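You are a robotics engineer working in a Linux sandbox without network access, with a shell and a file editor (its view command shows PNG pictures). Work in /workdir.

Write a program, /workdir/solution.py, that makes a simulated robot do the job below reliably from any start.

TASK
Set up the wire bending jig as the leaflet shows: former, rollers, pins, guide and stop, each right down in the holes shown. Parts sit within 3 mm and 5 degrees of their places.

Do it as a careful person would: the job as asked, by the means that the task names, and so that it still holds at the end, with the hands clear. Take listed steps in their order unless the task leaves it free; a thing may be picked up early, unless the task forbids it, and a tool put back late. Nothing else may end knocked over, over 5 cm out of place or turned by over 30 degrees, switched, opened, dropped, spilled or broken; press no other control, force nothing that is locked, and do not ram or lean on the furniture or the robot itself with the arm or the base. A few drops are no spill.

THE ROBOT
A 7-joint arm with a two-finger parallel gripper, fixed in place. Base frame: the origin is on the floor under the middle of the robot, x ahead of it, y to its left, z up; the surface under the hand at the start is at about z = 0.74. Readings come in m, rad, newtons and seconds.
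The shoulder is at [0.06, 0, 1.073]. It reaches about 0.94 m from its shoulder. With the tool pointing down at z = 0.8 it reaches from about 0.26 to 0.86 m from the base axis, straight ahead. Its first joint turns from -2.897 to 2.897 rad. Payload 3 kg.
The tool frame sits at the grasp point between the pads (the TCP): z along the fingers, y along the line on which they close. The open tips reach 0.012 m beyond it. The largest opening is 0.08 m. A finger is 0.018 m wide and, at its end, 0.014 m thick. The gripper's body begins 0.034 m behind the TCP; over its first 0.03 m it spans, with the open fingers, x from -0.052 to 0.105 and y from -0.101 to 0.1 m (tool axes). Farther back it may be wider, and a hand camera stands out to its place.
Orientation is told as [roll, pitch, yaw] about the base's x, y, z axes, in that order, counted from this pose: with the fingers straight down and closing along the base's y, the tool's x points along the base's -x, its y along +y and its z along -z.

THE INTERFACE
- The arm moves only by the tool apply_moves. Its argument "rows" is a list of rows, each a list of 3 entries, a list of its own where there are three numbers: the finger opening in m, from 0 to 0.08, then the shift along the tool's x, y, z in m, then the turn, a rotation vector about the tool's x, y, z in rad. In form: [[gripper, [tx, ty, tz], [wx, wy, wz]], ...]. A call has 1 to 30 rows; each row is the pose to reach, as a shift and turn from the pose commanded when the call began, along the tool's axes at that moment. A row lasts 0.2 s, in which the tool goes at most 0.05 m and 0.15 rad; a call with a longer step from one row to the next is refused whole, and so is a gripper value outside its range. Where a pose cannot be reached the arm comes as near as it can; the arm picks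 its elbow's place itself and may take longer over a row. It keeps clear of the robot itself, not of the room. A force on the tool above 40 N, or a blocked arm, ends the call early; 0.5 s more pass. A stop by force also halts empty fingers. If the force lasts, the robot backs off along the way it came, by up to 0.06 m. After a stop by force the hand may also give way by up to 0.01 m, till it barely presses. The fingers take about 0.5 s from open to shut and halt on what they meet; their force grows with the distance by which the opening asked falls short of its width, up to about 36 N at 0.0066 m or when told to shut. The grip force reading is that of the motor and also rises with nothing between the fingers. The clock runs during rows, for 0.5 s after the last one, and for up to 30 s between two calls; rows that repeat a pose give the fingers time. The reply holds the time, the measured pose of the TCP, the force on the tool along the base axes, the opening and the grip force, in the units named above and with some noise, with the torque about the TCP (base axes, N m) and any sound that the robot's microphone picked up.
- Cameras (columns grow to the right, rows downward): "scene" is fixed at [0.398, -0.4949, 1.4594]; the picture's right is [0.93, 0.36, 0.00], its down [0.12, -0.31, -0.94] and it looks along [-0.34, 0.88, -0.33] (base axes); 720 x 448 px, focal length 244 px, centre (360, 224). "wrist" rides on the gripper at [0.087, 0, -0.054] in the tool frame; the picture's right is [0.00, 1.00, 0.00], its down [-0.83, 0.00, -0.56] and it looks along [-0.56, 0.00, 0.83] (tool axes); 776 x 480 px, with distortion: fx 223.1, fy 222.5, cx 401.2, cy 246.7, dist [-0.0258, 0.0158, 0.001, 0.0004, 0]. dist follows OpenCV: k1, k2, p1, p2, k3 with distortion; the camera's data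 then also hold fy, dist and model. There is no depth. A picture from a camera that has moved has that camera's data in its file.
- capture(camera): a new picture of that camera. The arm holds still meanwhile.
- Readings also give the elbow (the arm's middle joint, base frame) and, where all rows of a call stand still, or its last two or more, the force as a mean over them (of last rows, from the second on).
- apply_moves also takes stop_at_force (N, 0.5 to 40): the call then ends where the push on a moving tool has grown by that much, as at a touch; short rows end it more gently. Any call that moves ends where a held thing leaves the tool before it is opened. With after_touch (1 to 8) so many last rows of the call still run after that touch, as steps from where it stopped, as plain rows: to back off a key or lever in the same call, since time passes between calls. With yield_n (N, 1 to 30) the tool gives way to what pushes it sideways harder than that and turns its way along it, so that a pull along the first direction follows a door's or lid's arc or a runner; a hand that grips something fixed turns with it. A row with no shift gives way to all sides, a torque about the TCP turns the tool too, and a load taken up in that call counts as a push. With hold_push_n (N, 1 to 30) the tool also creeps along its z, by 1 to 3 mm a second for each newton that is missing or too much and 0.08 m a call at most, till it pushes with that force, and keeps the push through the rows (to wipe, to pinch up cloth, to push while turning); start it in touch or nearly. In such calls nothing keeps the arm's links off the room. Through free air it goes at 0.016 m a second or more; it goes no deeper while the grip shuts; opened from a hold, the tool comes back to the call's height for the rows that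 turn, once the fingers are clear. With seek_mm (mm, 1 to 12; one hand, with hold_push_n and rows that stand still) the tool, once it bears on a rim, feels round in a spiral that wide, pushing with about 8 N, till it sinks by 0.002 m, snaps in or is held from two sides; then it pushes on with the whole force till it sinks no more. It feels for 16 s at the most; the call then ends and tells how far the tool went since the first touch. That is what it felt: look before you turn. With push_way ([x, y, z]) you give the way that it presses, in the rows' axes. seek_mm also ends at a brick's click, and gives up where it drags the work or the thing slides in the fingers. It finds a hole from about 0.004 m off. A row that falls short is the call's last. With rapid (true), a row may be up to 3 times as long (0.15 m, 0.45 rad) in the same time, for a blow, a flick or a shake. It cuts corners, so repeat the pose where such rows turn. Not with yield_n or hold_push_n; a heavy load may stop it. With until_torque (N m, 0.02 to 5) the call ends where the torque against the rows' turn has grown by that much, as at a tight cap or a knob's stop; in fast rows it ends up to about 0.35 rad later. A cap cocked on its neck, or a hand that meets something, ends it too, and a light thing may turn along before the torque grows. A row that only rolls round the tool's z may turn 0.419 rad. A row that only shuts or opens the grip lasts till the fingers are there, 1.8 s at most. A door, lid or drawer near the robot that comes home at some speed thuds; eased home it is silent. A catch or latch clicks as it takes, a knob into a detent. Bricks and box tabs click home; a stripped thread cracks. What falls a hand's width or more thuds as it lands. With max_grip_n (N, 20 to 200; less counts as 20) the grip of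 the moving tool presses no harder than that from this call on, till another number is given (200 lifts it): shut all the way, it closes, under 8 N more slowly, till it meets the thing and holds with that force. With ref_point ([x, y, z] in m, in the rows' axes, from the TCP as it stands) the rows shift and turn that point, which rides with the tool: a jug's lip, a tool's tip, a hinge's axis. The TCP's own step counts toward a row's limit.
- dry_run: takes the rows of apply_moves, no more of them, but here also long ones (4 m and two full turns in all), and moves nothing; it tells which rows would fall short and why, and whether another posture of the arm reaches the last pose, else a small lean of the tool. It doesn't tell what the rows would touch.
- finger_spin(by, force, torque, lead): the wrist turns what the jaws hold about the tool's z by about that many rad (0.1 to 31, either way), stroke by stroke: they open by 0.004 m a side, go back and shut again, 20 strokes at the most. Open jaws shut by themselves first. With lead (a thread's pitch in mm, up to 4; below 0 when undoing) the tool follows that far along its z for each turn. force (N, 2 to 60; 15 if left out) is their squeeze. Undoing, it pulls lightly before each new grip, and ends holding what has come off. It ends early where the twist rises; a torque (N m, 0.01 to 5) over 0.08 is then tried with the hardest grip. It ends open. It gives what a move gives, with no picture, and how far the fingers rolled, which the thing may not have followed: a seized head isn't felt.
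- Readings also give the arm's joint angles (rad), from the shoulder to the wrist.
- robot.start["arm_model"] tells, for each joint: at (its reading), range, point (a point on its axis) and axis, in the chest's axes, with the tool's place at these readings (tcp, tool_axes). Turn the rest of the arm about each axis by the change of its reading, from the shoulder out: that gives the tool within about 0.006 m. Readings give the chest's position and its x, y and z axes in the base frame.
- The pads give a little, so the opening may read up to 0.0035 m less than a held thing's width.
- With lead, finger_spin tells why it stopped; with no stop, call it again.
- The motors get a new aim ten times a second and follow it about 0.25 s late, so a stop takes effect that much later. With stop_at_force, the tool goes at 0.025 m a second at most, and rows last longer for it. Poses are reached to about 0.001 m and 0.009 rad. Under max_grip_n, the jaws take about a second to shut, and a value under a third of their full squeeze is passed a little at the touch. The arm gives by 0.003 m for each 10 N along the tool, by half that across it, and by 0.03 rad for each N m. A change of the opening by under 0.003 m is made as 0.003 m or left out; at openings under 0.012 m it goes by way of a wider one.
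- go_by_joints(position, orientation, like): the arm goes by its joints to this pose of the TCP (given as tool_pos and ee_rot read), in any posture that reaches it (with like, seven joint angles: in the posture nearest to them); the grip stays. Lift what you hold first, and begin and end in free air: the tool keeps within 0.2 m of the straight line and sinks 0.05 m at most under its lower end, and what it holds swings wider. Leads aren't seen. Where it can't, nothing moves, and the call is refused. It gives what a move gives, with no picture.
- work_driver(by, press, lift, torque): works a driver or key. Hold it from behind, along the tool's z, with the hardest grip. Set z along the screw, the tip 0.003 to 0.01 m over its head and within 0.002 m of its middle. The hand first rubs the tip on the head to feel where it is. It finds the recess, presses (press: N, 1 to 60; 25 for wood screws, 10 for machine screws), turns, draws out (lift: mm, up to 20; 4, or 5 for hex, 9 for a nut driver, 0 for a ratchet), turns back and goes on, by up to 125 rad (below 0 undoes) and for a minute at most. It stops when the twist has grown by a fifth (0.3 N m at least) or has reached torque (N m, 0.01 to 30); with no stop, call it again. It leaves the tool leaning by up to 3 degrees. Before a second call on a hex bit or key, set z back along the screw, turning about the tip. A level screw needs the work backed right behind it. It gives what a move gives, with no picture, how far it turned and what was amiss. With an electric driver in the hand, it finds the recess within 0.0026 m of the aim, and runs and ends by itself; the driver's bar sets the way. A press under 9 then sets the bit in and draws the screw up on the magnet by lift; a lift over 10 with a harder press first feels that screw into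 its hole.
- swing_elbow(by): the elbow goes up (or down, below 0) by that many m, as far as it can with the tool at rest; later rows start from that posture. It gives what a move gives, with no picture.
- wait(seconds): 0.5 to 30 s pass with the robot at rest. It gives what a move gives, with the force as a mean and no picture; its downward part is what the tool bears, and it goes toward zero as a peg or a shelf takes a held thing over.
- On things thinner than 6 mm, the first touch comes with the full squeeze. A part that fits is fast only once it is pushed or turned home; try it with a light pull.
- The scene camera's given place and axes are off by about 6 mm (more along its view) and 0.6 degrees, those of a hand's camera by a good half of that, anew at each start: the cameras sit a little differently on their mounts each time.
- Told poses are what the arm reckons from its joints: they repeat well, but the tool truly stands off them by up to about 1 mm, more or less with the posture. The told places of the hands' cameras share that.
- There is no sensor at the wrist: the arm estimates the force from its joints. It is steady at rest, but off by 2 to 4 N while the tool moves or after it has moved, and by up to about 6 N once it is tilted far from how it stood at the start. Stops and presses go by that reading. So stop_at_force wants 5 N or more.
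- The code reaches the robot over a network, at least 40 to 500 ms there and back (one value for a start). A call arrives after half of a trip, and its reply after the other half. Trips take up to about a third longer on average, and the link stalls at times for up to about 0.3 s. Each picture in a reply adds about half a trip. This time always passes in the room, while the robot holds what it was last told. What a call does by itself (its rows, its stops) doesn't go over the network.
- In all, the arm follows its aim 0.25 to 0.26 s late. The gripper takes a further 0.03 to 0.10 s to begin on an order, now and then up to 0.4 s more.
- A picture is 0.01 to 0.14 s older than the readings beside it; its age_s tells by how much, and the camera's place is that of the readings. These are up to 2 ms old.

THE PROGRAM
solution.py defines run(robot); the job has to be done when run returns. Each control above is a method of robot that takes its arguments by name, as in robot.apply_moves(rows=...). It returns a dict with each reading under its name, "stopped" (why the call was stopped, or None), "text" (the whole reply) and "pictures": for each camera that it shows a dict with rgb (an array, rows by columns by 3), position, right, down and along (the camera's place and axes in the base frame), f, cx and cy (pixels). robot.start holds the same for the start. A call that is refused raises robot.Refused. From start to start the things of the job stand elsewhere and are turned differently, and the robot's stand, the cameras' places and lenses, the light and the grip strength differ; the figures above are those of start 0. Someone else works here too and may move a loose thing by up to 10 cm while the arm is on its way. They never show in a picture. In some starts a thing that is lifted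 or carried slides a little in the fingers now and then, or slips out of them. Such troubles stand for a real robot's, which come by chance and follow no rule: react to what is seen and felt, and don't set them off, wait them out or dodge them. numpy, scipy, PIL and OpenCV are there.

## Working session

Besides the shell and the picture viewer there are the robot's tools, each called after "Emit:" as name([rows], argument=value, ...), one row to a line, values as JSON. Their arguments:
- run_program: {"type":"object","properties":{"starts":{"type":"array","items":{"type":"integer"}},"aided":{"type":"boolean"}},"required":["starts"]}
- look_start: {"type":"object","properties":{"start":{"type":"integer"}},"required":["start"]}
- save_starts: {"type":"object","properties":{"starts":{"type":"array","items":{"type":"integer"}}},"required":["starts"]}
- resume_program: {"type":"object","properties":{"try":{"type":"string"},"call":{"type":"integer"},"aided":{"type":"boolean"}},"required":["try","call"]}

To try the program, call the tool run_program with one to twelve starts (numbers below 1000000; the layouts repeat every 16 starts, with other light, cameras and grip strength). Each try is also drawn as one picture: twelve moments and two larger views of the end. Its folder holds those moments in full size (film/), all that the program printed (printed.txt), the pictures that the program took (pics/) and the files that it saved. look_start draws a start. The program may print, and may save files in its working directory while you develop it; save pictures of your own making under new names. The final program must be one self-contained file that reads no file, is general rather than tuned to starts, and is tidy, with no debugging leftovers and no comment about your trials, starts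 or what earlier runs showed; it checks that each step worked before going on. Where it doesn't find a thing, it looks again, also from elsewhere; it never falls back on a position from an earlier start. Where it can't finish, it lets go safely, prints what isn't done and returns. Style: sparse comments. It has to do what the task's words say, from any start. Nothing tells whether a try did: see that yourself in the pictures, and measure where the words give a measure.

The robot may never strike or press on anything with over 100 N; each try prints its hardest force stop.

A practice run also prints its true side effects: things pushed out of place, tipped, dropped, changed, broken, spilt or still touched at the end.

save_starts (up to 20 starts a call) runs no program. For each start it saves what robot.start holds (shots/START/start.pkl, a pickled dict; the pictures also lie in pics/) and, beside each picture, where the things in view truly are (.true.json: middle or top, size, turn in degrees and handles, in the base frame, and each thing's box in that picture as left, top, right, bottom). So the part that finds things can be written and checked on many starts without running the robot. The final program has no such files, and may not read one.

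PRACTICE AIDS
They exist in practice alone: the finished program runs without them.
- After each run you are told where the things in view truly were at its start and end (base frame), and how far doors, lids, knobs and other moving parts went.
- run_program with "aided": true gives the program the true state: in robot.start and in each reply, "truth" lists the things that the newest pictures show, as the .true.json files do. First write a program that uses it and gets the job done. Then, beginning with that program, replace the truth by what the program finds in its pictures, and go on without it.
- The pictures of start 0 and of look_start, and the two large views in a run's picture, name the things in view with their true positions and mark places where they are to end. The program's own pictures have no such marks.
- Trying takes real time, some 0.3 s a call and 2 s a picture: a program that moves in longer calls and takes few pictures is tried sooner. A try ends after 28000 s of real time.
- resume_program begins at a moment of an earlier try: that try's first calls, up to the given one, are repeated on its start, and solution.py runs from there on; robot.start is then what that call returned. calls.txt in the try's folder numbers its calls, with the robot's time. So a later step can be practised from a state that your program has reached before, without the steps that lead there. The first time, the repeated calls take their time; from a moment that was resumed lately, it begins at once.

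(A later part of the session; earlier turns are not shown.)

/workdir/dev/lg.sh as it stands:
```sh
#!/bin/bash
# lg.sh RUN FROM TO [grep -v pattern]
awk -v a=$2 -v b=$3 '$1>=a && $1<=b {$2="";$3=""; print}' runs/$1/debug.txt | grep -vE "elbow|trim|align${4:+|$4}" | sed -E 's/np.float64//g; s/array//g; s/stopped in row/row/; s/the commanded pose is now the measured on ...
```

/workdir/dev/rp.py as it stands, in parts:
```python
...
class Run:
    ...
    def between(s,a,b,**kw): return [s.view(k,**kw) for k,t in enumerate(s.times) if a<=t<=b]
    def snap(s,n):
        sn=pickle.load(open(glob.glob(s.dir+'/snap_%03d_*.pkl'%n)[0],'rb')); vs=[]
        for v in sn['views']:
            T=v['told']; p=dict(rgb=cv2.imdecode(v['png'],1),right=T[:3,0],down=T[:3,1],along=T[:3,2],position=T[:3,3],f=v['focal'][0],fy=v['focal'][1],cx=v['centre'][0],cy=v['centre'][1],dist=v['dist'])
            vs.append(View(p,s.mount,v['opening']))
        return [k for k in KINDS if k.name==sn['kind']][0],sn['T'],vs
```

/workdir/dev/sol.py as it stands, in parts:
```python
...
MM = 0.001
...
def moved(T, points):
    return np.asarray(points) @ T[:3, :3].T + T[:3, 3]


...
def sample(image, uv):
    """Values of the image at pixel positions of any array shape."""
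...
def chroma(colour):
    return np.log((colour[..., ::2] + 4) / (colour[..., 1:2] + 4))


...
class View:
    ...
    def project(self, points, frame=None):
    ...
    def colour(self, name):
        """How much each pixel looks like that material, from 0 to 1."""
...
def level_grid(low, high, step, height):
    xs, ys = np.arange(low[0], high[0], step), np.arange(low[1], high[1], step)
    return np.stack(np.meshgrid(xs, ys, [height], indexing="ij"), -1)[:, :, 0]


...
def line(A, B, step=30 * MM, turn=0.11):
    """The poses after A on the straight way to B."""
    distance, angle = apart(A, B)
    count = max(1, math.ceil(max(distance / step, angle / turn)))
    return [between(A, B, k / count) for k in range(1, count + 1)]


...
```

```bash
cd /workdir; W=200 dev/lg.sh 023_start13 1548 1955 "lag|  off" | grep -vE "sight (roller|former|pin|stop)" | cut -c1-200; python - <<'E'
import glob,pickle,cv2,numpy as np,re
fs=sorted(glob.glob('runs/023_start13/snap_*.jpg'))
L=[l for l in open('runs/023_start13/debug.txt') if re.search(r' (examine|last look|hand|sits|other) ',l)]
for f,l in zip(fs,L):
    t=float(l.split()[0])
    if 1548<t<1960 or 2290<t<2300 or 2560<t<2660: print(f[-22:],t)
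E
```

```text
1548.3 hand score 1.79 fit 0.66 [-0.126 0.106 -0.251] [-0. -0. -0.001] width 19.9
1550.2 RETRY row 5: the held thing left the tool; 
1578.9 sight guide [0.566 0.042 0.756] fit 0.54
1599.7 examine guide fit 0.69 (([578.506, 48.614, 752.075]), 'tilt 99.4')
1599.7 survey [('stop', [0.421, 0.372, 0.768], 0)]
1632.0 sight guide [0.566 0.041 0.756] fit 0.55
1653.4 examine guide fit 0.58 (([578.283, 46.613, 758.804]), 'tilt 105.1')
1653.4 survey [('stop', [0.422, 0.372, 0.768], 0)]
1653.4 RETRY no guide is to be seen
1682.2 sight guide [0.565 0.042 0.756] fit 0.54
1699.5 examine guide fit 0.67 (([578.445, 48.77 , 750.674]), 'tilt 90.0')
1699.5 survey [('stop', [0.422, 0.372, 0.768], 0)]
1730.0 sight guide [0.565 0.042 0.756] fit 0.57
1744.9 examine guide fit 0.77 (([578.424, 48.338, 750.631]), 'tilt 90.0')
1744.9 survey [('stop', [0.422, 0.372, 0.768], 0), ('guide', [0.566, 0.042, 0.751], 90)]
1763.8 examine guide fit 0.82 (([578.76, 48.73, 750.74]), 'tilt 97.0')
1763.8 PLAN guide picks cost 32.97 (0, 18, 0, 'x', 43.4, 0.05) z [0.192 0.082 -0.978] goal [0.471 0.244 0.75 ] tilt 90 False z [0.075 0.044 -0.996]
1775.1 last look agree 0.58 fit 0.90 [0.199 0.089 0.05 ]
1778.4 closed row 11: the force on the tool changed by as much as was asked; the commanded pose now lies on the row's line, as far along as the tool got width 55.6/43.4 0.1 [-0.1, -1.7, -1.5] [-0.744 
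1781.8 RETRY row 11: the force on the tool changed by as much as was asked; the commanded pose now lies on the row's line, as far along as the tool got
1807.9 sight guide [0.565 0.042 0.756] fit 0.55
1825.0 examine guide fit 0.77 (([578.362, 48.707, 750.665]), 'tilt 90.0')
1825.0 survey [('stop', [0.422, 0.372, 0.768], 0), ('guide', [0.566, 0.042, 0.751], 90)]
1843.2 examine guide fit 0.83 (([578.899, 48.189, 749.18 ]), 'tilt 90.0')
1843.2 PLAN guide picks cost 17.94 (0, 18, 0, 'x', 43.4, 0.05) z [0.436 0.245 -0.866] goal [0.459 0.234 0.754] tilt 0 False z [-0.75 -0.433 -0.5 ]
1857.0 last look agree 0.30 fit 0.83 [-0.071 0.441 0.068]
1860.3 closed row 12: the force on the tool changed by as much as was asked; the commanded pose now lies on the row's line, as far along as the tool got width 55.6/43.4 0.0 [1.5, -0.8, -3.6] [-1.724 -
1863.6 RETRY row 12: the force on the tool changed by as much as was asked; the commanded pose now lies on the row's line, as far along as the tool got
1893.4 sight guide [0.565 0.042 0.756] fit 0.58
1913.0 examine guide fit 0.74 (([578.427, 48.783, 750.603]), 'tilt 90.0')
1913.0 survey [('stop', [0.422, 0.372, 0.768], 0), ('guide', [0.566, 0.042, 0.751], 90)]
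1931.0 examine guide fit 0.82 (([578.802, 48.58 , 751.636]), 'tilt 98.2')
1931.0 PLAN guide picks cost 20.81 (0, 25, 0, 'x', 43.4, 0.2) z [0.408 0.238 -0.881] goal [0.489 -0.081 0.754] tilt 0 False z [0. 0.94 -0.342]
1943.8 last look agree 0.55 fit 0.83 [-0.124 0.197 -0.024]
1949.9 closed None width 43.7/43.4 22.3 [-1.8, -1.1, -1.2] [0.885 0.874 0.939]
1952.6 hand score 1.01 fit 0.44 [0.807 -0.003 1.502] [-0. -0. 0.] width 43.7
1952.6 RETRY the guide is not in the fingers as it should be
rt13/snap_076_hand.jpg 1548.3
3/snap_077_examine.jpg 1599.7
3/snap_078_examine.jpg 1653.4
3/snap_079_examine.jpg 1699.5
3/snap_080_examine.jpg 1744.9
3/snap_081_examine.jpg 1763.8
rt13/snap_082_last.jpg 1775.1
3/snap_083_examine.jpg 1825.0
3/snap_084_examine.jpg 1843.2
rt13/snap_085_last.jpg 1857.0
3/snap_086_examine.jpg 1913.0
3/snap_087_examine.jpg 1931.0
rt13/snap_088_last.jpg 1943.8
rt13/snap_089_hand.jpg 1952.6
rt13/snap_109_hand.jpg 2297.9
rt13/snap_119_hand.jpg 2564.0
3/snap_120_examine.jpg 2612.6
3/snap_121_examine.jpg 2635.7
rt13/snap_122_last.jpg 2645.0
rt13/snap_123_hand.jpg 2653.8
```

```bash
cd /workdir; cat dev/sn.py; python - <<'E'
import cv2,glob,numpy as np
def L(n): return cv2.imread(glob.glob('runs/023_start13/snap_%03d_*.jpg'%n)[0])
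rows=[np.hstack([L(77),L(82)]),np.hstack([L(78),L(85)]),np.hstack([L(81),L(88)]),np.hstack([L(89),L(109),L(119),L(123)])]
cv2.imwrite('v/a.png',np.vstack(rows))
E
```

```text
import sys,glob,cv2,numpy as np
d=sys.argv[1]; fs=sorted(glob.glob(d+'/snap_*.jpg'))
if len(sys.argv)>2:
    want=set()
    for a in sys.argv[2:]:
        if a[0].isdigit():
            lo,_,hi=a.partition('-'); want|={f for f in fs if int(lo)<=int(f.split('snap_')[1][:3])<=int(hi or lo)}
        else: want|={f for f in fs if a in f.split('/')[-1]}
    fs=sorted(want)
T=[]
for f in fs:
    im=cv2.imread(f); T+=[im[:,k:k+384] for k in range(0,im.shape[1],384)]
cols=4 if len(T)<=12 else 6
if cols==6: T=[cv2.resize(t,(270,270),interpolation=cv2.INTER_AREA) for t in T]
while len(T)%cols: T.append(T[0]*0)
cv2.imwrite('/workdir/v/a.png',np.vstack([np.hstack(T[i:i+cols]) for i in range(0,len(T),cols)]))
```

View /workdir/v/a.png

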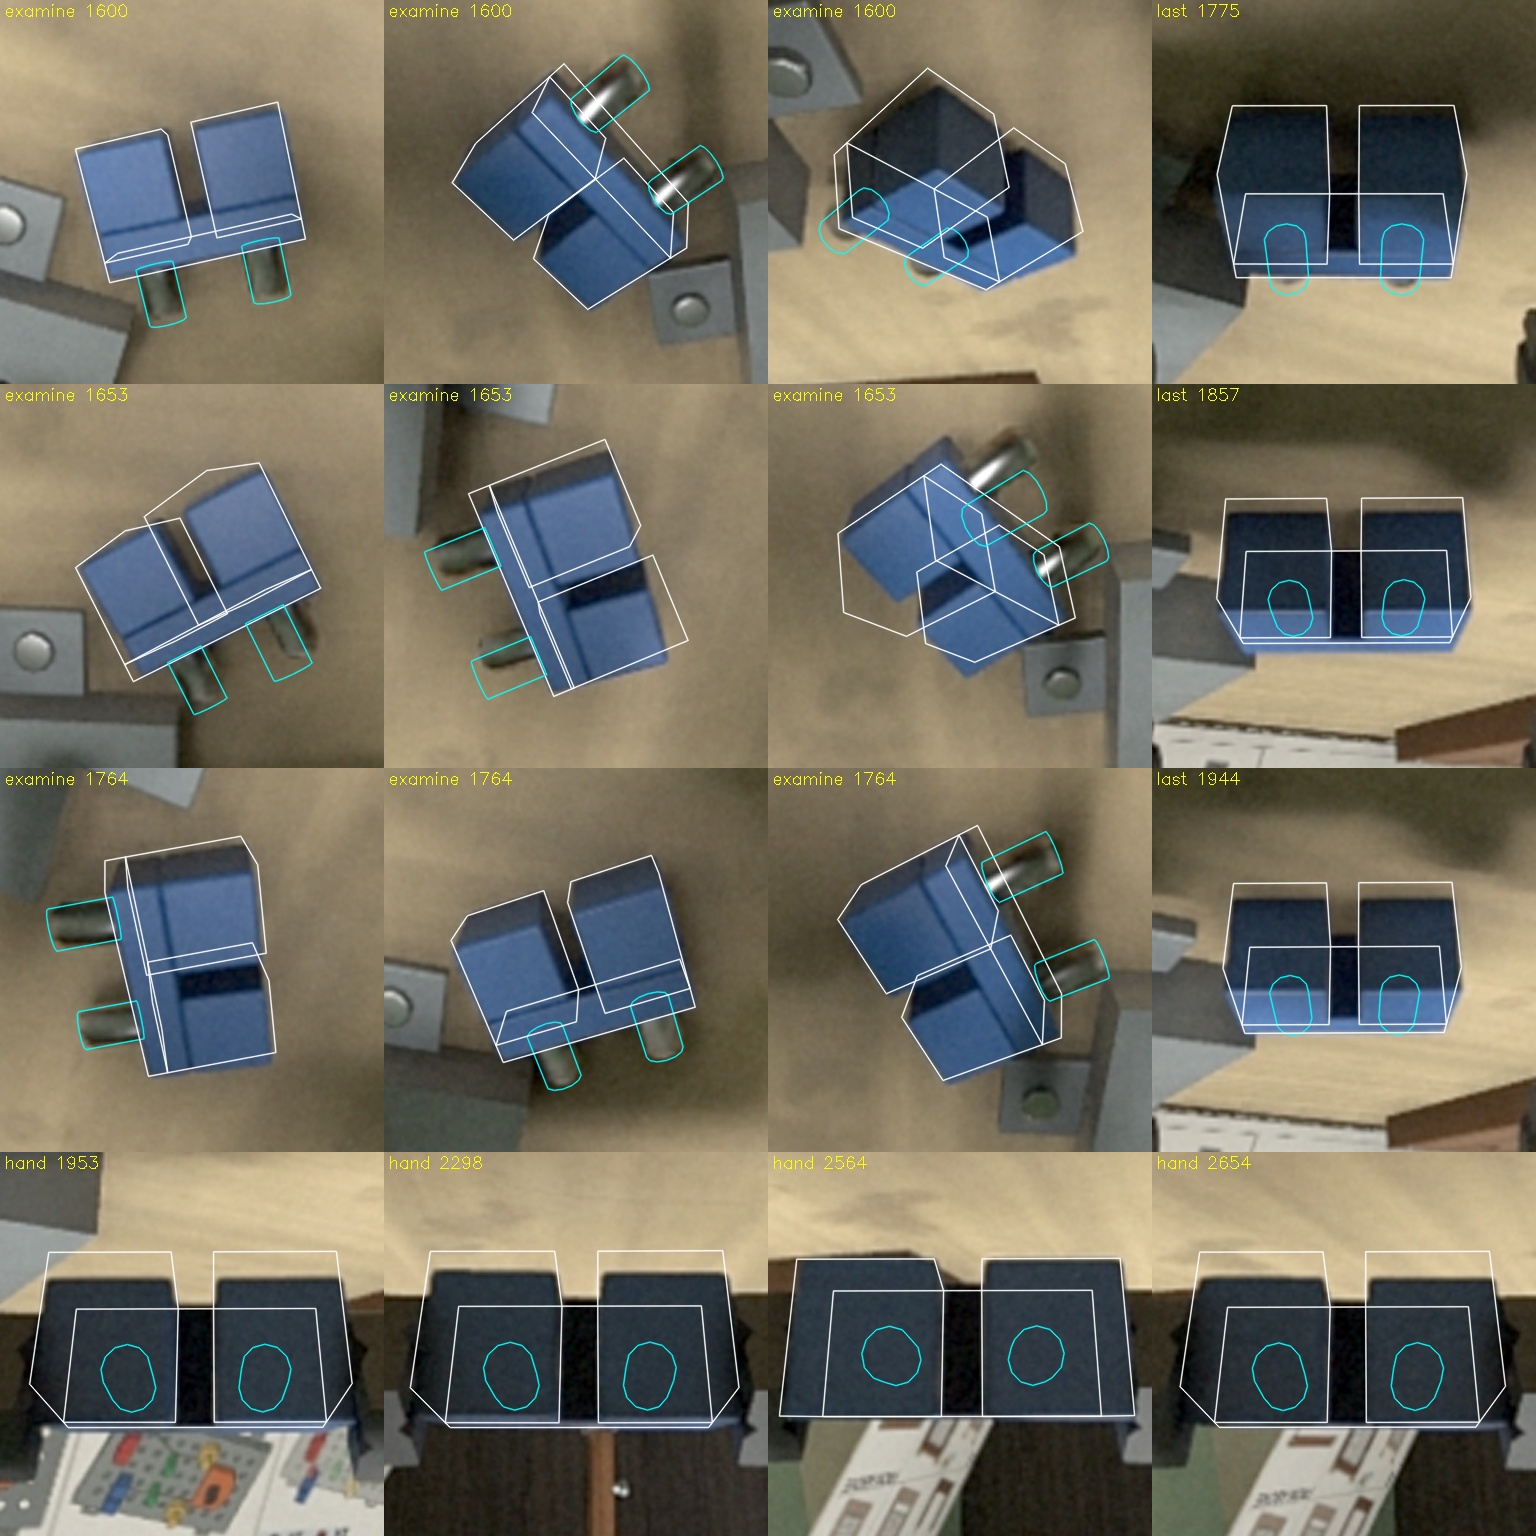

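```bash
cd /workdir; cat > dev/w19.py <<'E'
from rp import *
R=Run('023_start13'); ims=[]
vs=R.between(0,30)+R.between(1580,1600)
for h in (-20.5+3,):
    g=level_grid([-0.16,-0.11],[0.16,0.11],0.0004,h*MM)
    for v in vs[1:5]+vs[-3:-1]:
        im=sample(v.image,v.project(moved(R.plate,g))).transpose(1,0,2)[::-1,:,::-1]
        im=(255*(im/255)**0.7).astype(np.uint8).copy()
        for x in range(-150,151,25): cv2.line(im,(int((x+160)/0.4),0),(int((x+160)/0.4),12),(0,0,255)); cv2.putText(im,str(x),(int((x+160)/0.4),24),0,0.35,(0,0,255))
        for y in range(-100,101,25): cv2.line(im,(0,int((110-y)/0.4)),(800,int((110-y)/0.4)),(0,0,255)) if abs(y)>=75 else 0
        ims.append(im)
cv2.imwrite('v/a.png',np.vstack([np.hstack(ims[k:k+2]) for k in (0,2,4)]))
for n in (77,85,89,123):
    kind,T,vs=R.snap(n); v=vs[-1]; c=v.project(moved(T,kind.middle)).astype(int)
    sm=cv2.GaussianBlur(v.image,(0,0),0.8); ch=chroma(sm)-R.mount.grey
    for d in [(-15,-12),(-15,0),(15,0),(0,0),(-15,-25),(-45,0)]:
        u,w=c+d; print(n,d,sm[w,u].round(),ch[w,u].round(2),v.colour('blue')[w,u])
print(R.mount.grey,R.mount.bench)
E
python dev/w19.py
```

```text
77 (-15, -12) [15. 20. 25.] [-0.2   0.19] 139
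77 (-15, 0) [ 38.  69. 118.] [-0.5   0.55] 255
77 (15, 0) [12. 16. 24.] [-0.18  0.36] 248
77 (0, 0) [ 45.  75. 124.] [-0.41  0.52] 255
77 (-15, -25) [10. 14. 17.] [-0.21  0.14] 114
77 (-45, 0) [112.  97.  71.] [ 0.2  -0.27] 0
85 (-15, -12) [10. 16. 24.] [-0.29  0.35] 255
85 (-15, 0) [13. 20. 28.] [-0.28  0.31] 255
85 (15, 0) [16. 23. 32.] [-0.26  0.31] 255
85 (0, 0) [2. 2. 6.] [0.01 0.51] 219
85 (-15, -25) [83. 71. 50.] [ 0.22 -0.28] 0
85 (-45, 0) [127. 111.  84.] [ 0.2  -0.24] 0
89 (-15, -12) [21. 28. 34.] [-0.18  0.19] 127
89 (-15, 0) [22. 28. 33.] [-0.14  0.17] 84
89 (15, 0) [21. 29. 35.] [-0.21  0.2 ] 156
89 (0, 0) [1. 2. 4.] [-0.14  0.2 ] 98
89 (-15, -25) [186. 163. 118.] [ 0.19 -0.28] 0
89 (-45, 0) [16. 20. 23.] [-0.12  0.13] 38
123 (-15, -12) [20. 27. 31.] [-0.19  0.17] 115
123 (-15, 0) [21. 26. 30.] [-0.13  0.17] 75
123 (15, 0) [23. 29. 35.] [-0.15  0.18] 101
123 (0, 0) [1. 2. 3.] [-0.07  0.26] 91
123 (-15, -25) [204. 180. 133.] [ 0.19 -0.26] 0
123 (-45, 0) [12. 15. 17.] [-0.09  0.12] 9
[-0.0624 -0.0321] [ 0.1978 -0.2821]
```

View /workdir/v/a.png

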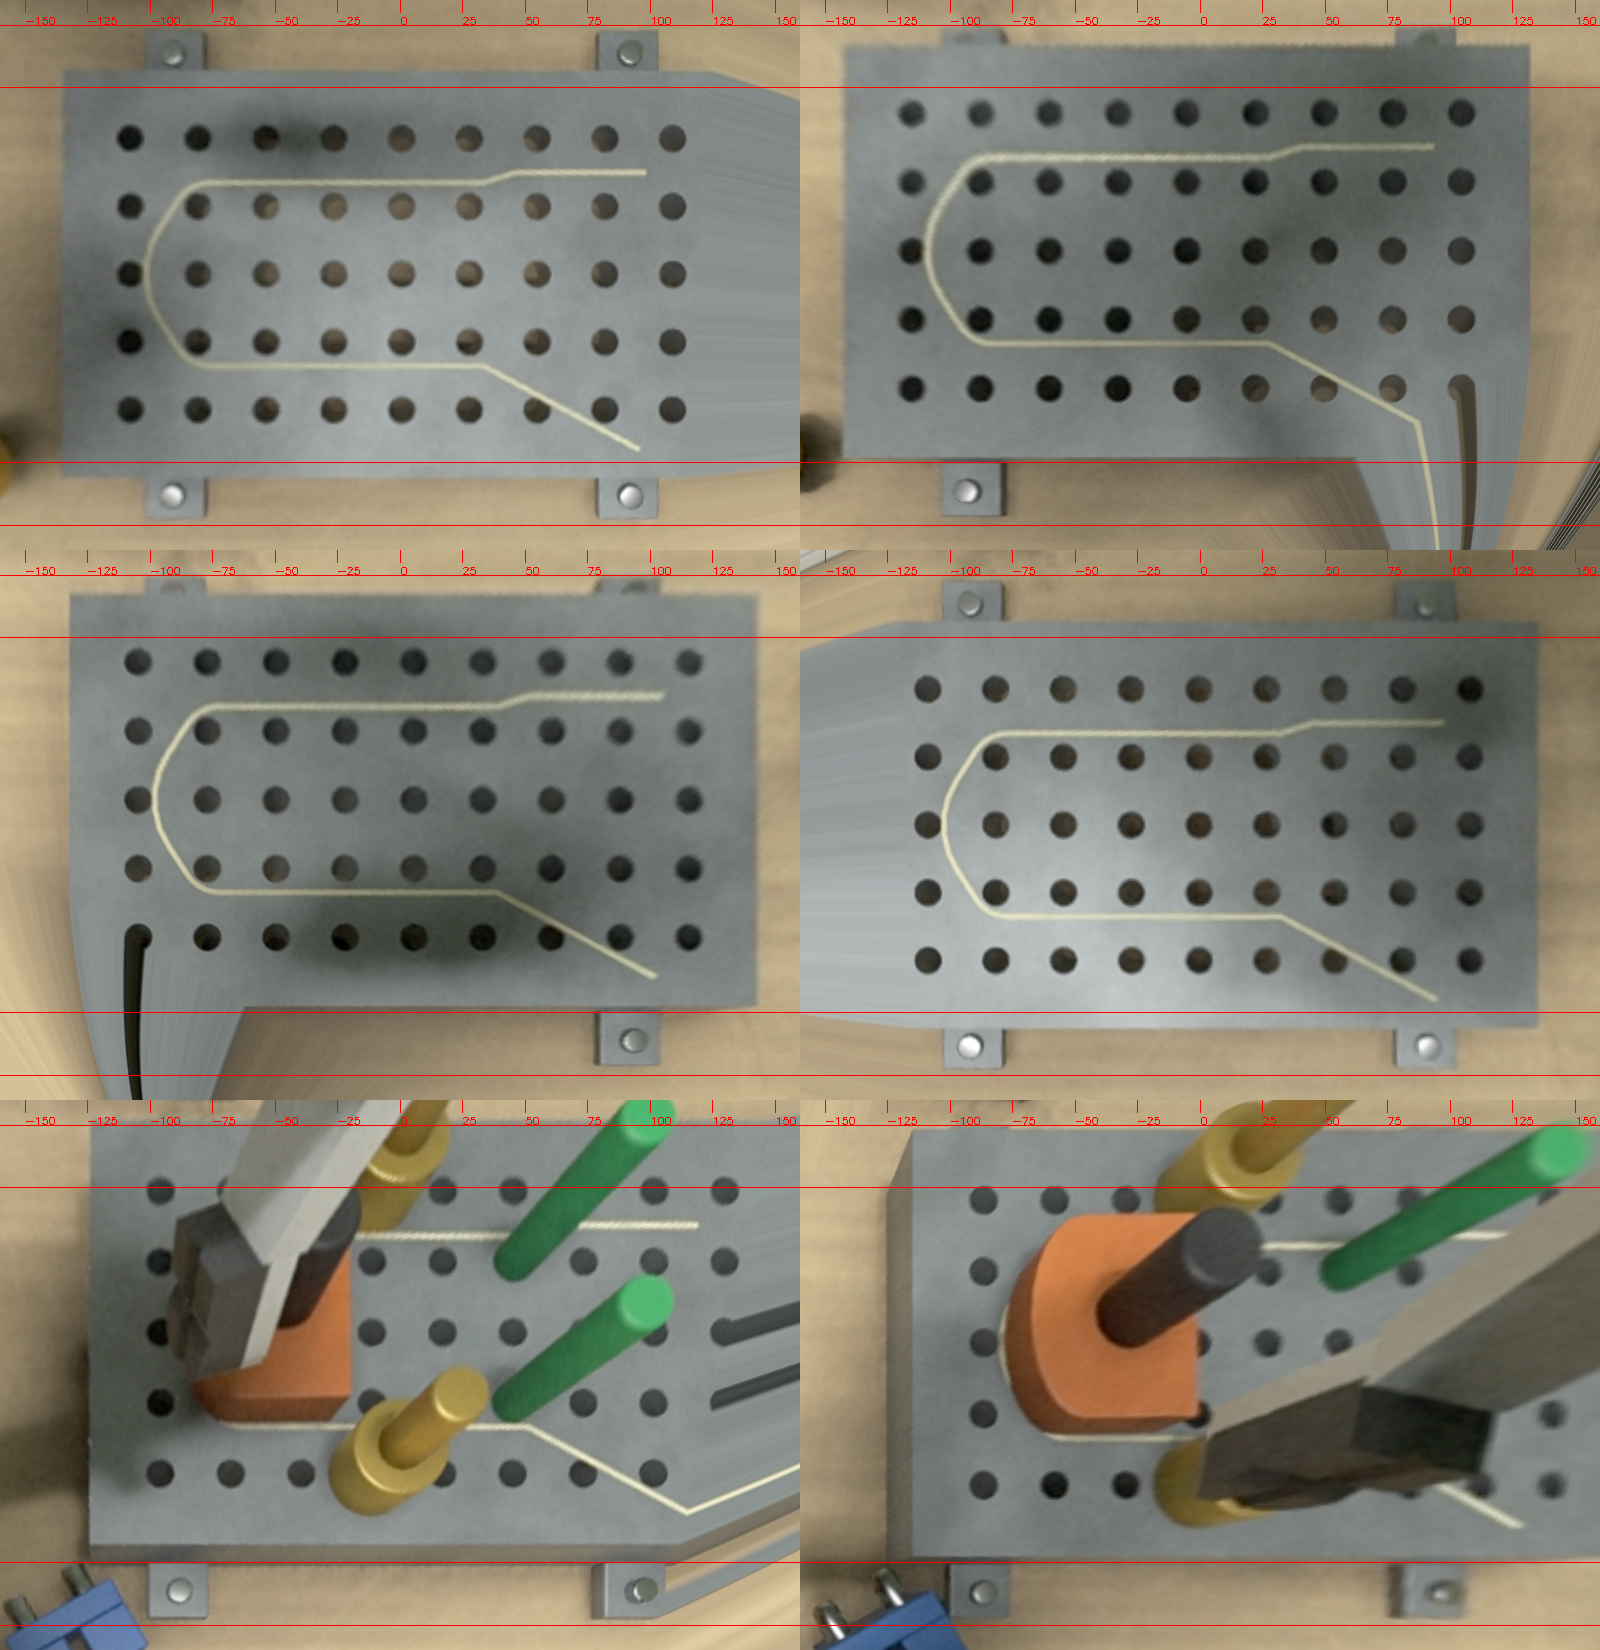

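```bash
cd /workdir && wc -l dev/src/*.py && cat dev/src/10_head.py dev/src/20_view.py
```

```text
  184 dev/src/10_head.py
  141 dev/src/20_view.py
  158 dev/src/30_plate.py
   95 dev/src/40_parts.py
  279 dev/src/45_fit.py
  212 dev/src/50_scene.py
  161 dev/src/60_arm.py
  357 dev/src/70_plan.py
  420 dev/src/80_job.py
 2007 total
"""Sets up the wire bending jig: former, rollers, pins, guide and stop."""
import collections
import functools
import itertools
import math

import cv2
import numpy as np
from scipy import ndimage
from scipy.optimize import least_squares
from scipy.spatial import cKDTree
from scipy.spatial.transform import Rotation

MM = 0.001
UP = np.array([0.0, 0.0, 1.0])
TOOL_DOWN = np.diag([-1.0, 1.0, -1.0])
AMPLE = 12 * MM


class Retry(Exception):
    """A step did not work out, but the job can go on after a new look."""


# ---------------------------------------------------------------- geometry

def rot(vector):
    return Rotation.from_rotvec(vector).as_matrix()


def rotvec(matrix):
    return Rotation.from_matrix(matrix).as_rotvec()


def rot_x(angle):
    return rot([angle, 0, 0])


def rot_y(angle):
    return rot([0, angle, 0])


def rot_z(angle):
    return rot([0, 0, angle])


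def pose(turn=None, place=None):
    out = np.eye(4)
    if turn is not None:
        out[:3, :3] = turn
    if place is not None:
        out[:3, 3] = place
    return out


def inverse(T):
    return pose(T[:3, :3].T, -T[:3, :3].T @ T[:3, 3])


def moved(T, points):
    return np.asarray(points) @ T[:3, :3].T + T[:3, 3]


def shifted(T, by):
    return pose(T[:3, :3], T[:3, 3] + by)


def between(A, B, share):
    turn = rot(share * rotvec(B[:3, :3] @ A[:3, :3].T))
    return pose(turn @ A[:3, :3], A[:3, 3] + share * (B[:3, 3] - A[:3, 3]))


def apart(A, B):
    return np.linalg.norm(A[:3, 3] - B[:3, 3]), np.linalg.norm(rotvec(A[:3, :3].T @ B[:3, :3]))


def unit(vector):
    return vector / np.maximum(np.linalg.norm(vector, axis=-1, keepdims=True), 1e-12)


def turn_onto(a, b):
    axis = np.cross(a, b)
    if np.linalg.norm(axis) < 1e-9:
        return np.eye(3) if a @ b > 0 else rot(math.pi * unit(np.cross(a, [0.6, 0.8, 0.01])))
    return rot(unit(axis) * math.atan2(np.linalg.norm(axis), a @ b))


def tilt_of(T):
    return math.acos(np.clip(T[2, 2], -1, 1))


def disc(radius):
    size = 2 * int(radius) + 1
    return cv2.getStructuringElement(cv2.MORPH_ELLIPSE, (size, size))


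class Box:
    """A box about a frame's origin. spare is the room that it wants round itself when it moves."""

    def __init__(self, frame, half, spare=0.0):
        self.frame, self.half, self.spare = frame, np.array(half, float), spare

    @property
    def top(self):
        return self.frame[2, 3] + np.abs(self.frame[2, :3]) @ self.half

    def placed(self, T):
        return Box(T @ self.frame, self.half, self.spare)

    def cuts(self, origin, points, grow=0.0):
        """Whether the lines from origin to the points pass through the box."""
        back = inverse(self.frame)
        start = moved(back, origin)
        way = moved(back, points) - start
        way = np.where(np.abs(way) < 1e-12, 1e-12, way)
        a, b = (-self.half - grow - start) / way, (self.half + grow - start) / way
        enter, leave = np.minimum(a, b).max(-1), np.maximum(a, b).min(-1)
        return (enter < leave) & (leave > 0) & (enter < 1)

    def depth(self, points):
        return (self.half - np.abs(moved(inverse(self.frame), points))).min(-1)

    def holds(self, points, grow=0.0):
        return self.depth(points) >= -grow

    def lies_under(self, points, grow=0.0):
        return (np.abs(moved(inverse(self.frame), points)) <= self.half + grow)[..., :2].all(-1)


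def box_between(low, high, frame=None, spare=0.0):
    low, high = np.array(low, float), np.array(high, float)
    return Box((np.eye(4) if frame is None else frame) @ pose(None, (low + high) / 2), (high - low) / 2, spare)


def box_mm(low, high, spare, frame=None):
    return box_between(np.array(low) * MM, np.array(high) * MM, frame, spare * MM)


def box_gaps(relative, half, other_half):
    """Gaps between pairs of boxes by their separating axes; relative is the other's frame in the first's."""
    R, t = relative[:, :3, :3], relative[:, :3, 3]
    A = np.abs(R)
    faces = np.abs(t) - half - np.einsum("nij,nj->ni", A, other_half)
    other_faces = np.abs(np.einsum("nij,ni->nj", R, t)) - other_half - np.einsum("nij,ni->nj", A, half)
    b, c = [1, 2, 0], [2, 0, 1]
    edges = (np.abs(t[:, c, None] * R[:, b] - t[:, b, None] * R[:, c])
             - half[:, b, None] * A[:, c] - half[:, c, None] * A[:, b]
             - other_half[:, None, b] * A[:, :, c] - other_half[:, None, c] * A[:, :, b])
    edges = np.where(A < 0.999, edges / np.sqrt(np.maximum(1 - R ** 2, 1e-6)), -1)
    return np.max([faces.max(1), other_faces.max(1), edges.max((1, 2))], 0)


def slack(frames, boxes, obstacles):
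    """For each frame, the room that the boxes on it have beyond their spare, up to AMPLE."""
    frames = np.reshape(frames, (-1, 4, 4))
    least = np.full(len(frames), AMPLE)
    if not (len(frames) and obstacles):
        return least
    backs = np.array([inverse(box.frame) for box in obstacles])
    halves = np.array([box.half for box in obstacles])
    for box in boxes:
        placed = frames @ box.frame
        middles = np.einsum("oij,nj->noi", backs[:, :3], placed[:, :, 3])
        away = np.linalg.norm(np.maximum(np.abs(middles) - halves, 0), axis=-1)
        k, near = np.nonzero(away < np.linalg.norm(box.half) + box.spare + AMPLE)
        if len(k):
            gaps = box_gaps(backs[near] @ placed[k], halves[near], np.tile(box.half, (len(k), 1)))
            np.minimum.at(least, k, gaps - box.spare)
    return least


def finger_boxes(opening):
    half = opening / 2 / MM
    right = [box_mm([-9, half, -6], [9, half + 14.5, 12], 1.5),
             box_mm([-10, -3.5, -23], [10, 3.5, 0], 2, pose(rot_x(0.62), np.array([0, half + 11.5, -5]) * MM)),
             box_mm([-10.5, half + 13, -36], [10.5, half + 28, -23], 2.5)]
    return right + [box.placed(pose(rot_z(math.pi))) for box in right]


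PALM = [box_mm([-20, -102, -62], [20, 102, -34], 4), box_mm([-30, -102, -115], [30, 102, -62], 4)]
HAND_BODY = PALM + [box_mm([-53, -17, -84], [-20, 17, -45], 4),
                    box_mm([-14, -15, -26], [14, 15, 1], 5, pose(rot_y(-0.597), np.array([84, 0, -54]) * MM)),
                    box_mm([30, -7, -100], [80, 7, -68], 5),
                    box_mm([-44, -92, -160], [44, 44, -112], 6),
                    box_mm([-50, -50, -290], [50, 50, -160], 8)]


# ---------------------------------------------------------------- cameras

MATERIALS = ["unseen", "other", "orange", "brass", "green", "blue", "red", "wood", "bench", "paper"]


def sample(image, uv):
    """Values of the image at pixel positions of any array shape."""
    flat = np.asarray(uv, np.float32).reshape(-1, 2)
    count = len(flat)
    grid = np.zeros((max(1, math.ceil(count / 1024)) * 1024, 2), np.float32)
    grid[:count] = np.clip(flat, -50, 5000)
    out = cv2.remap(image, grid.reshape(-1, 1024, 2), None, cv2.INTER_LINEAR, borderMode=cv2.BORDER_REPLICATE)
    return out.reshape((-1,) + image.shape[2:])[:count].reshape(np.shape(uv)[:-1] + image.shape[2:])


def chroma(colour):
    return np.log((colour[..., ::2] + 4) / (colour[..., 1:2] + 4))


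def ramp(value, zero, one):
    return np.clip((value - zero) / (one - zero), 0, 1)


class Mount:
    """The hand camera: its told place on the tool, how far it truly sits off that, its colour cast."""

    def __init__(self, told):
        self.told = told
        self.grey = np.zeros(2, np.float32)
        self.bench = np.zeros(2, np.float32)
        self.error = np.zeros(6)
        self.doubt = 6 * MM
        self.masks = {}

    def offset(self):
        return pose(rot(self.error[3:]), self.error[:3])

    def settle(self, error):
        self.error, self.doubt, self.masks = error, 1.2 * MM, {}


def camera_frame(picture):
    u, _, vt = np.linalg.svd(np.array([picture["right"], picture["down"], picture["along"]], float).T)
    return pose(u @ vt, picture["position"])


class View:
    def __init__(self, picture, mount, opening):
        self.rgb = np.ascontiguousarray(picture["rgb"][..., :3])
        self.image = self.rgb.astype(np.float32)
        self.told = camera_frame(picture)
        self.mount, self.opening = mount, opening
        self.tool = self.told @ inverse(mount.told)
        self.focal = np.array([picture["f"], picture.get("fy", picture["f"])], float)
        self.centre = np.array([picture["cx"], picture["cy"]], float)
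        self.dist = np.array(picture.get("dist", np.zeros(5)), float)
        self.nudge = np.eye(4)
        self.colours = self.classed = None

    @property
    def frame(self):
        return self.told @ self.mount.offset() @ self.nudge

    def project(self, points, frame=None):
        local = moved(inverse(self.frame if frame is None else frame), points)
        depth = np.maximum(local[..., 2], 1e-3)
        x, y = np.clip(local[..., 0] / depth, -3, 3), np.clip(local[..., 1] / depth, -3, 3)
        k1, k2, p1, p2, k3 = self.dist
        r = x * x + y * y
        gain = 1 + r * (k1 + r * (k2 + r * k3))
        u = x * gain + 2 * p1 * x * y + p2 * (r + 2 * x * x)
        v = y * gain + p1 * (r + 2 * y * y) + 2 * p2 * x * y
        return np.stack([u, v], -1) * self.focal + self.centre

    def rays(self, uv):
        matrix = np.array([[self.focal[0], 0, self.centre[0]], [0, self.focal[1], self.centre[1]], [0, 0, 1]])
        flat = cv2.undistortPoints(np.asarray(uv, float).reshape(-1, 1, 2), matrix, self.dist)[:, 0]
        return unit(np.column_stack([flat, np.ones(len(flat))])) @ self.frame[:3, :3].T

    def onto_level(self, uv, height):
        eye, rays = self.frame[:3, 3], self.rays(uv)
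        return eye + rays * ((height - eye[2]) / np.minimum(rays[:, 2], -1e-3))[:, None]

    @property
    def free(self):
        """Pixels that the hand does not cover."""
        key = round(self.opening / (2 * MM))
        if key not in self.mount.masks:
            rows, columns = self.rgb.shape[:2]
            uv = np.stack(np.meshgrid(np.arange(0, columns, 2) + 0.5, np.arange(0, rows, 2) + 0.5), -1)
            eye = self.frame[:3, 3]
            ends = eye + 0.3 * self.rays(uv)
            covered = np.zeros(len(ends), bool)
            for box in finger_boxes(self.opening) + PALM:
                covered |= box.placed(self.tool).cuts(eye, ends, self.mount.doubt + MM)
            free = cv2.resize((~covered).reshape(uv.shape[:2]).astype(np.uint8), (columns, rows),
                              interpolation=cv2.INTER_NEAREST)
            free[:3], free[-3:], free[:, :3], free[:, -3:] = 0, 0, 0, 0
            self.mount.masks[key] = free
        return self.mount.masks[key]

    def colour(self, name):
        """How much each pixel looks like that material, from 0 to 1."""
        if self.colours is None:
            smooth = cv2.GaussianBlur(self.image, (0, 0), 0.8)
            red, blue = np.moveaxis(chroma(smooth) - self.mount.grey, -1, 0)
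            off_red, off_blue = red - self.mount.bench[0], blue - self.mount.bench[1]
            hue = -blue / np.maximum(red, 0.05)
            shade = ramp(smooth[..., 1], 100, 50)
            veil = cv2.GaussianBlur(off_blue - off_red, (0, 0), 1.5)
            found = {
                "orange": ramp(red - 0.06 * shade, 0.46, 0.6) * ramp(hue, 0.45, 0.65) * ramp(hue, 2.4, 1.9),
                "brass": ramp(blue + 0.14 * shade, -0.44, -0.68) * ramp(hue, 1.75, 2.35) * ramp(red, 0.02, 0.14),
                "green": ramp(red, -0.12, -0.36) * ramp(blue, -0.1, -0.3),
                "blue": ramp(blue - red, 0.2, 0.55) * ramp(blue, -0.02, 0.12),
                "red": ramp(red, 0.45, 0.68) * ramp(hue, 0.65, 0.45),
                "wood": ramp(off_red, 0.05, 0.11) * ramp(red, 0.56, 0.46) * ramp(hue, 2.3, 1.7) * ramp(hue, 0.3, 0.45),
                "bench": (ramp(np.abs(off_red), 0.085, 0.055) * ramp(veil, 0.09, 0.04)
                          * ramp(off_blue + 0.12 * shade, -0.36, -0.24)),
                "paper": ramp(np.hypot(red - 0.05, blue + 0.04), 0.15, 0.09),
            }
            self.colours = {key: (255 * value).astype(np.uint8) for key, value in found.items()}
        return self.colours[name]

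    @property
    def labels(self):
        """Each pixel's material as its number in MATERIALS."""
        if self.classed is None:
            levels = np.array([np.full_like(self.free, 110)] + [self.colour(name) for name in MATERIALS[2:]])
            self.classed = (levels.argmax(0) + 1).astype(np.uint8) * self.free
        return self.classed

    def lookup(self, image, uv):
        rows, columns = image.shape[:2]
        return image[np.clip(np.rint(uv[..., 1]), 0, rows - 1).astype(int),
                     np.clip(np.rint(uv[..., 0]), 0, columns - 1).astype(int)]

    def shows(self, points):
        return self.lookup(self.free, self.project(points)) > 0
```

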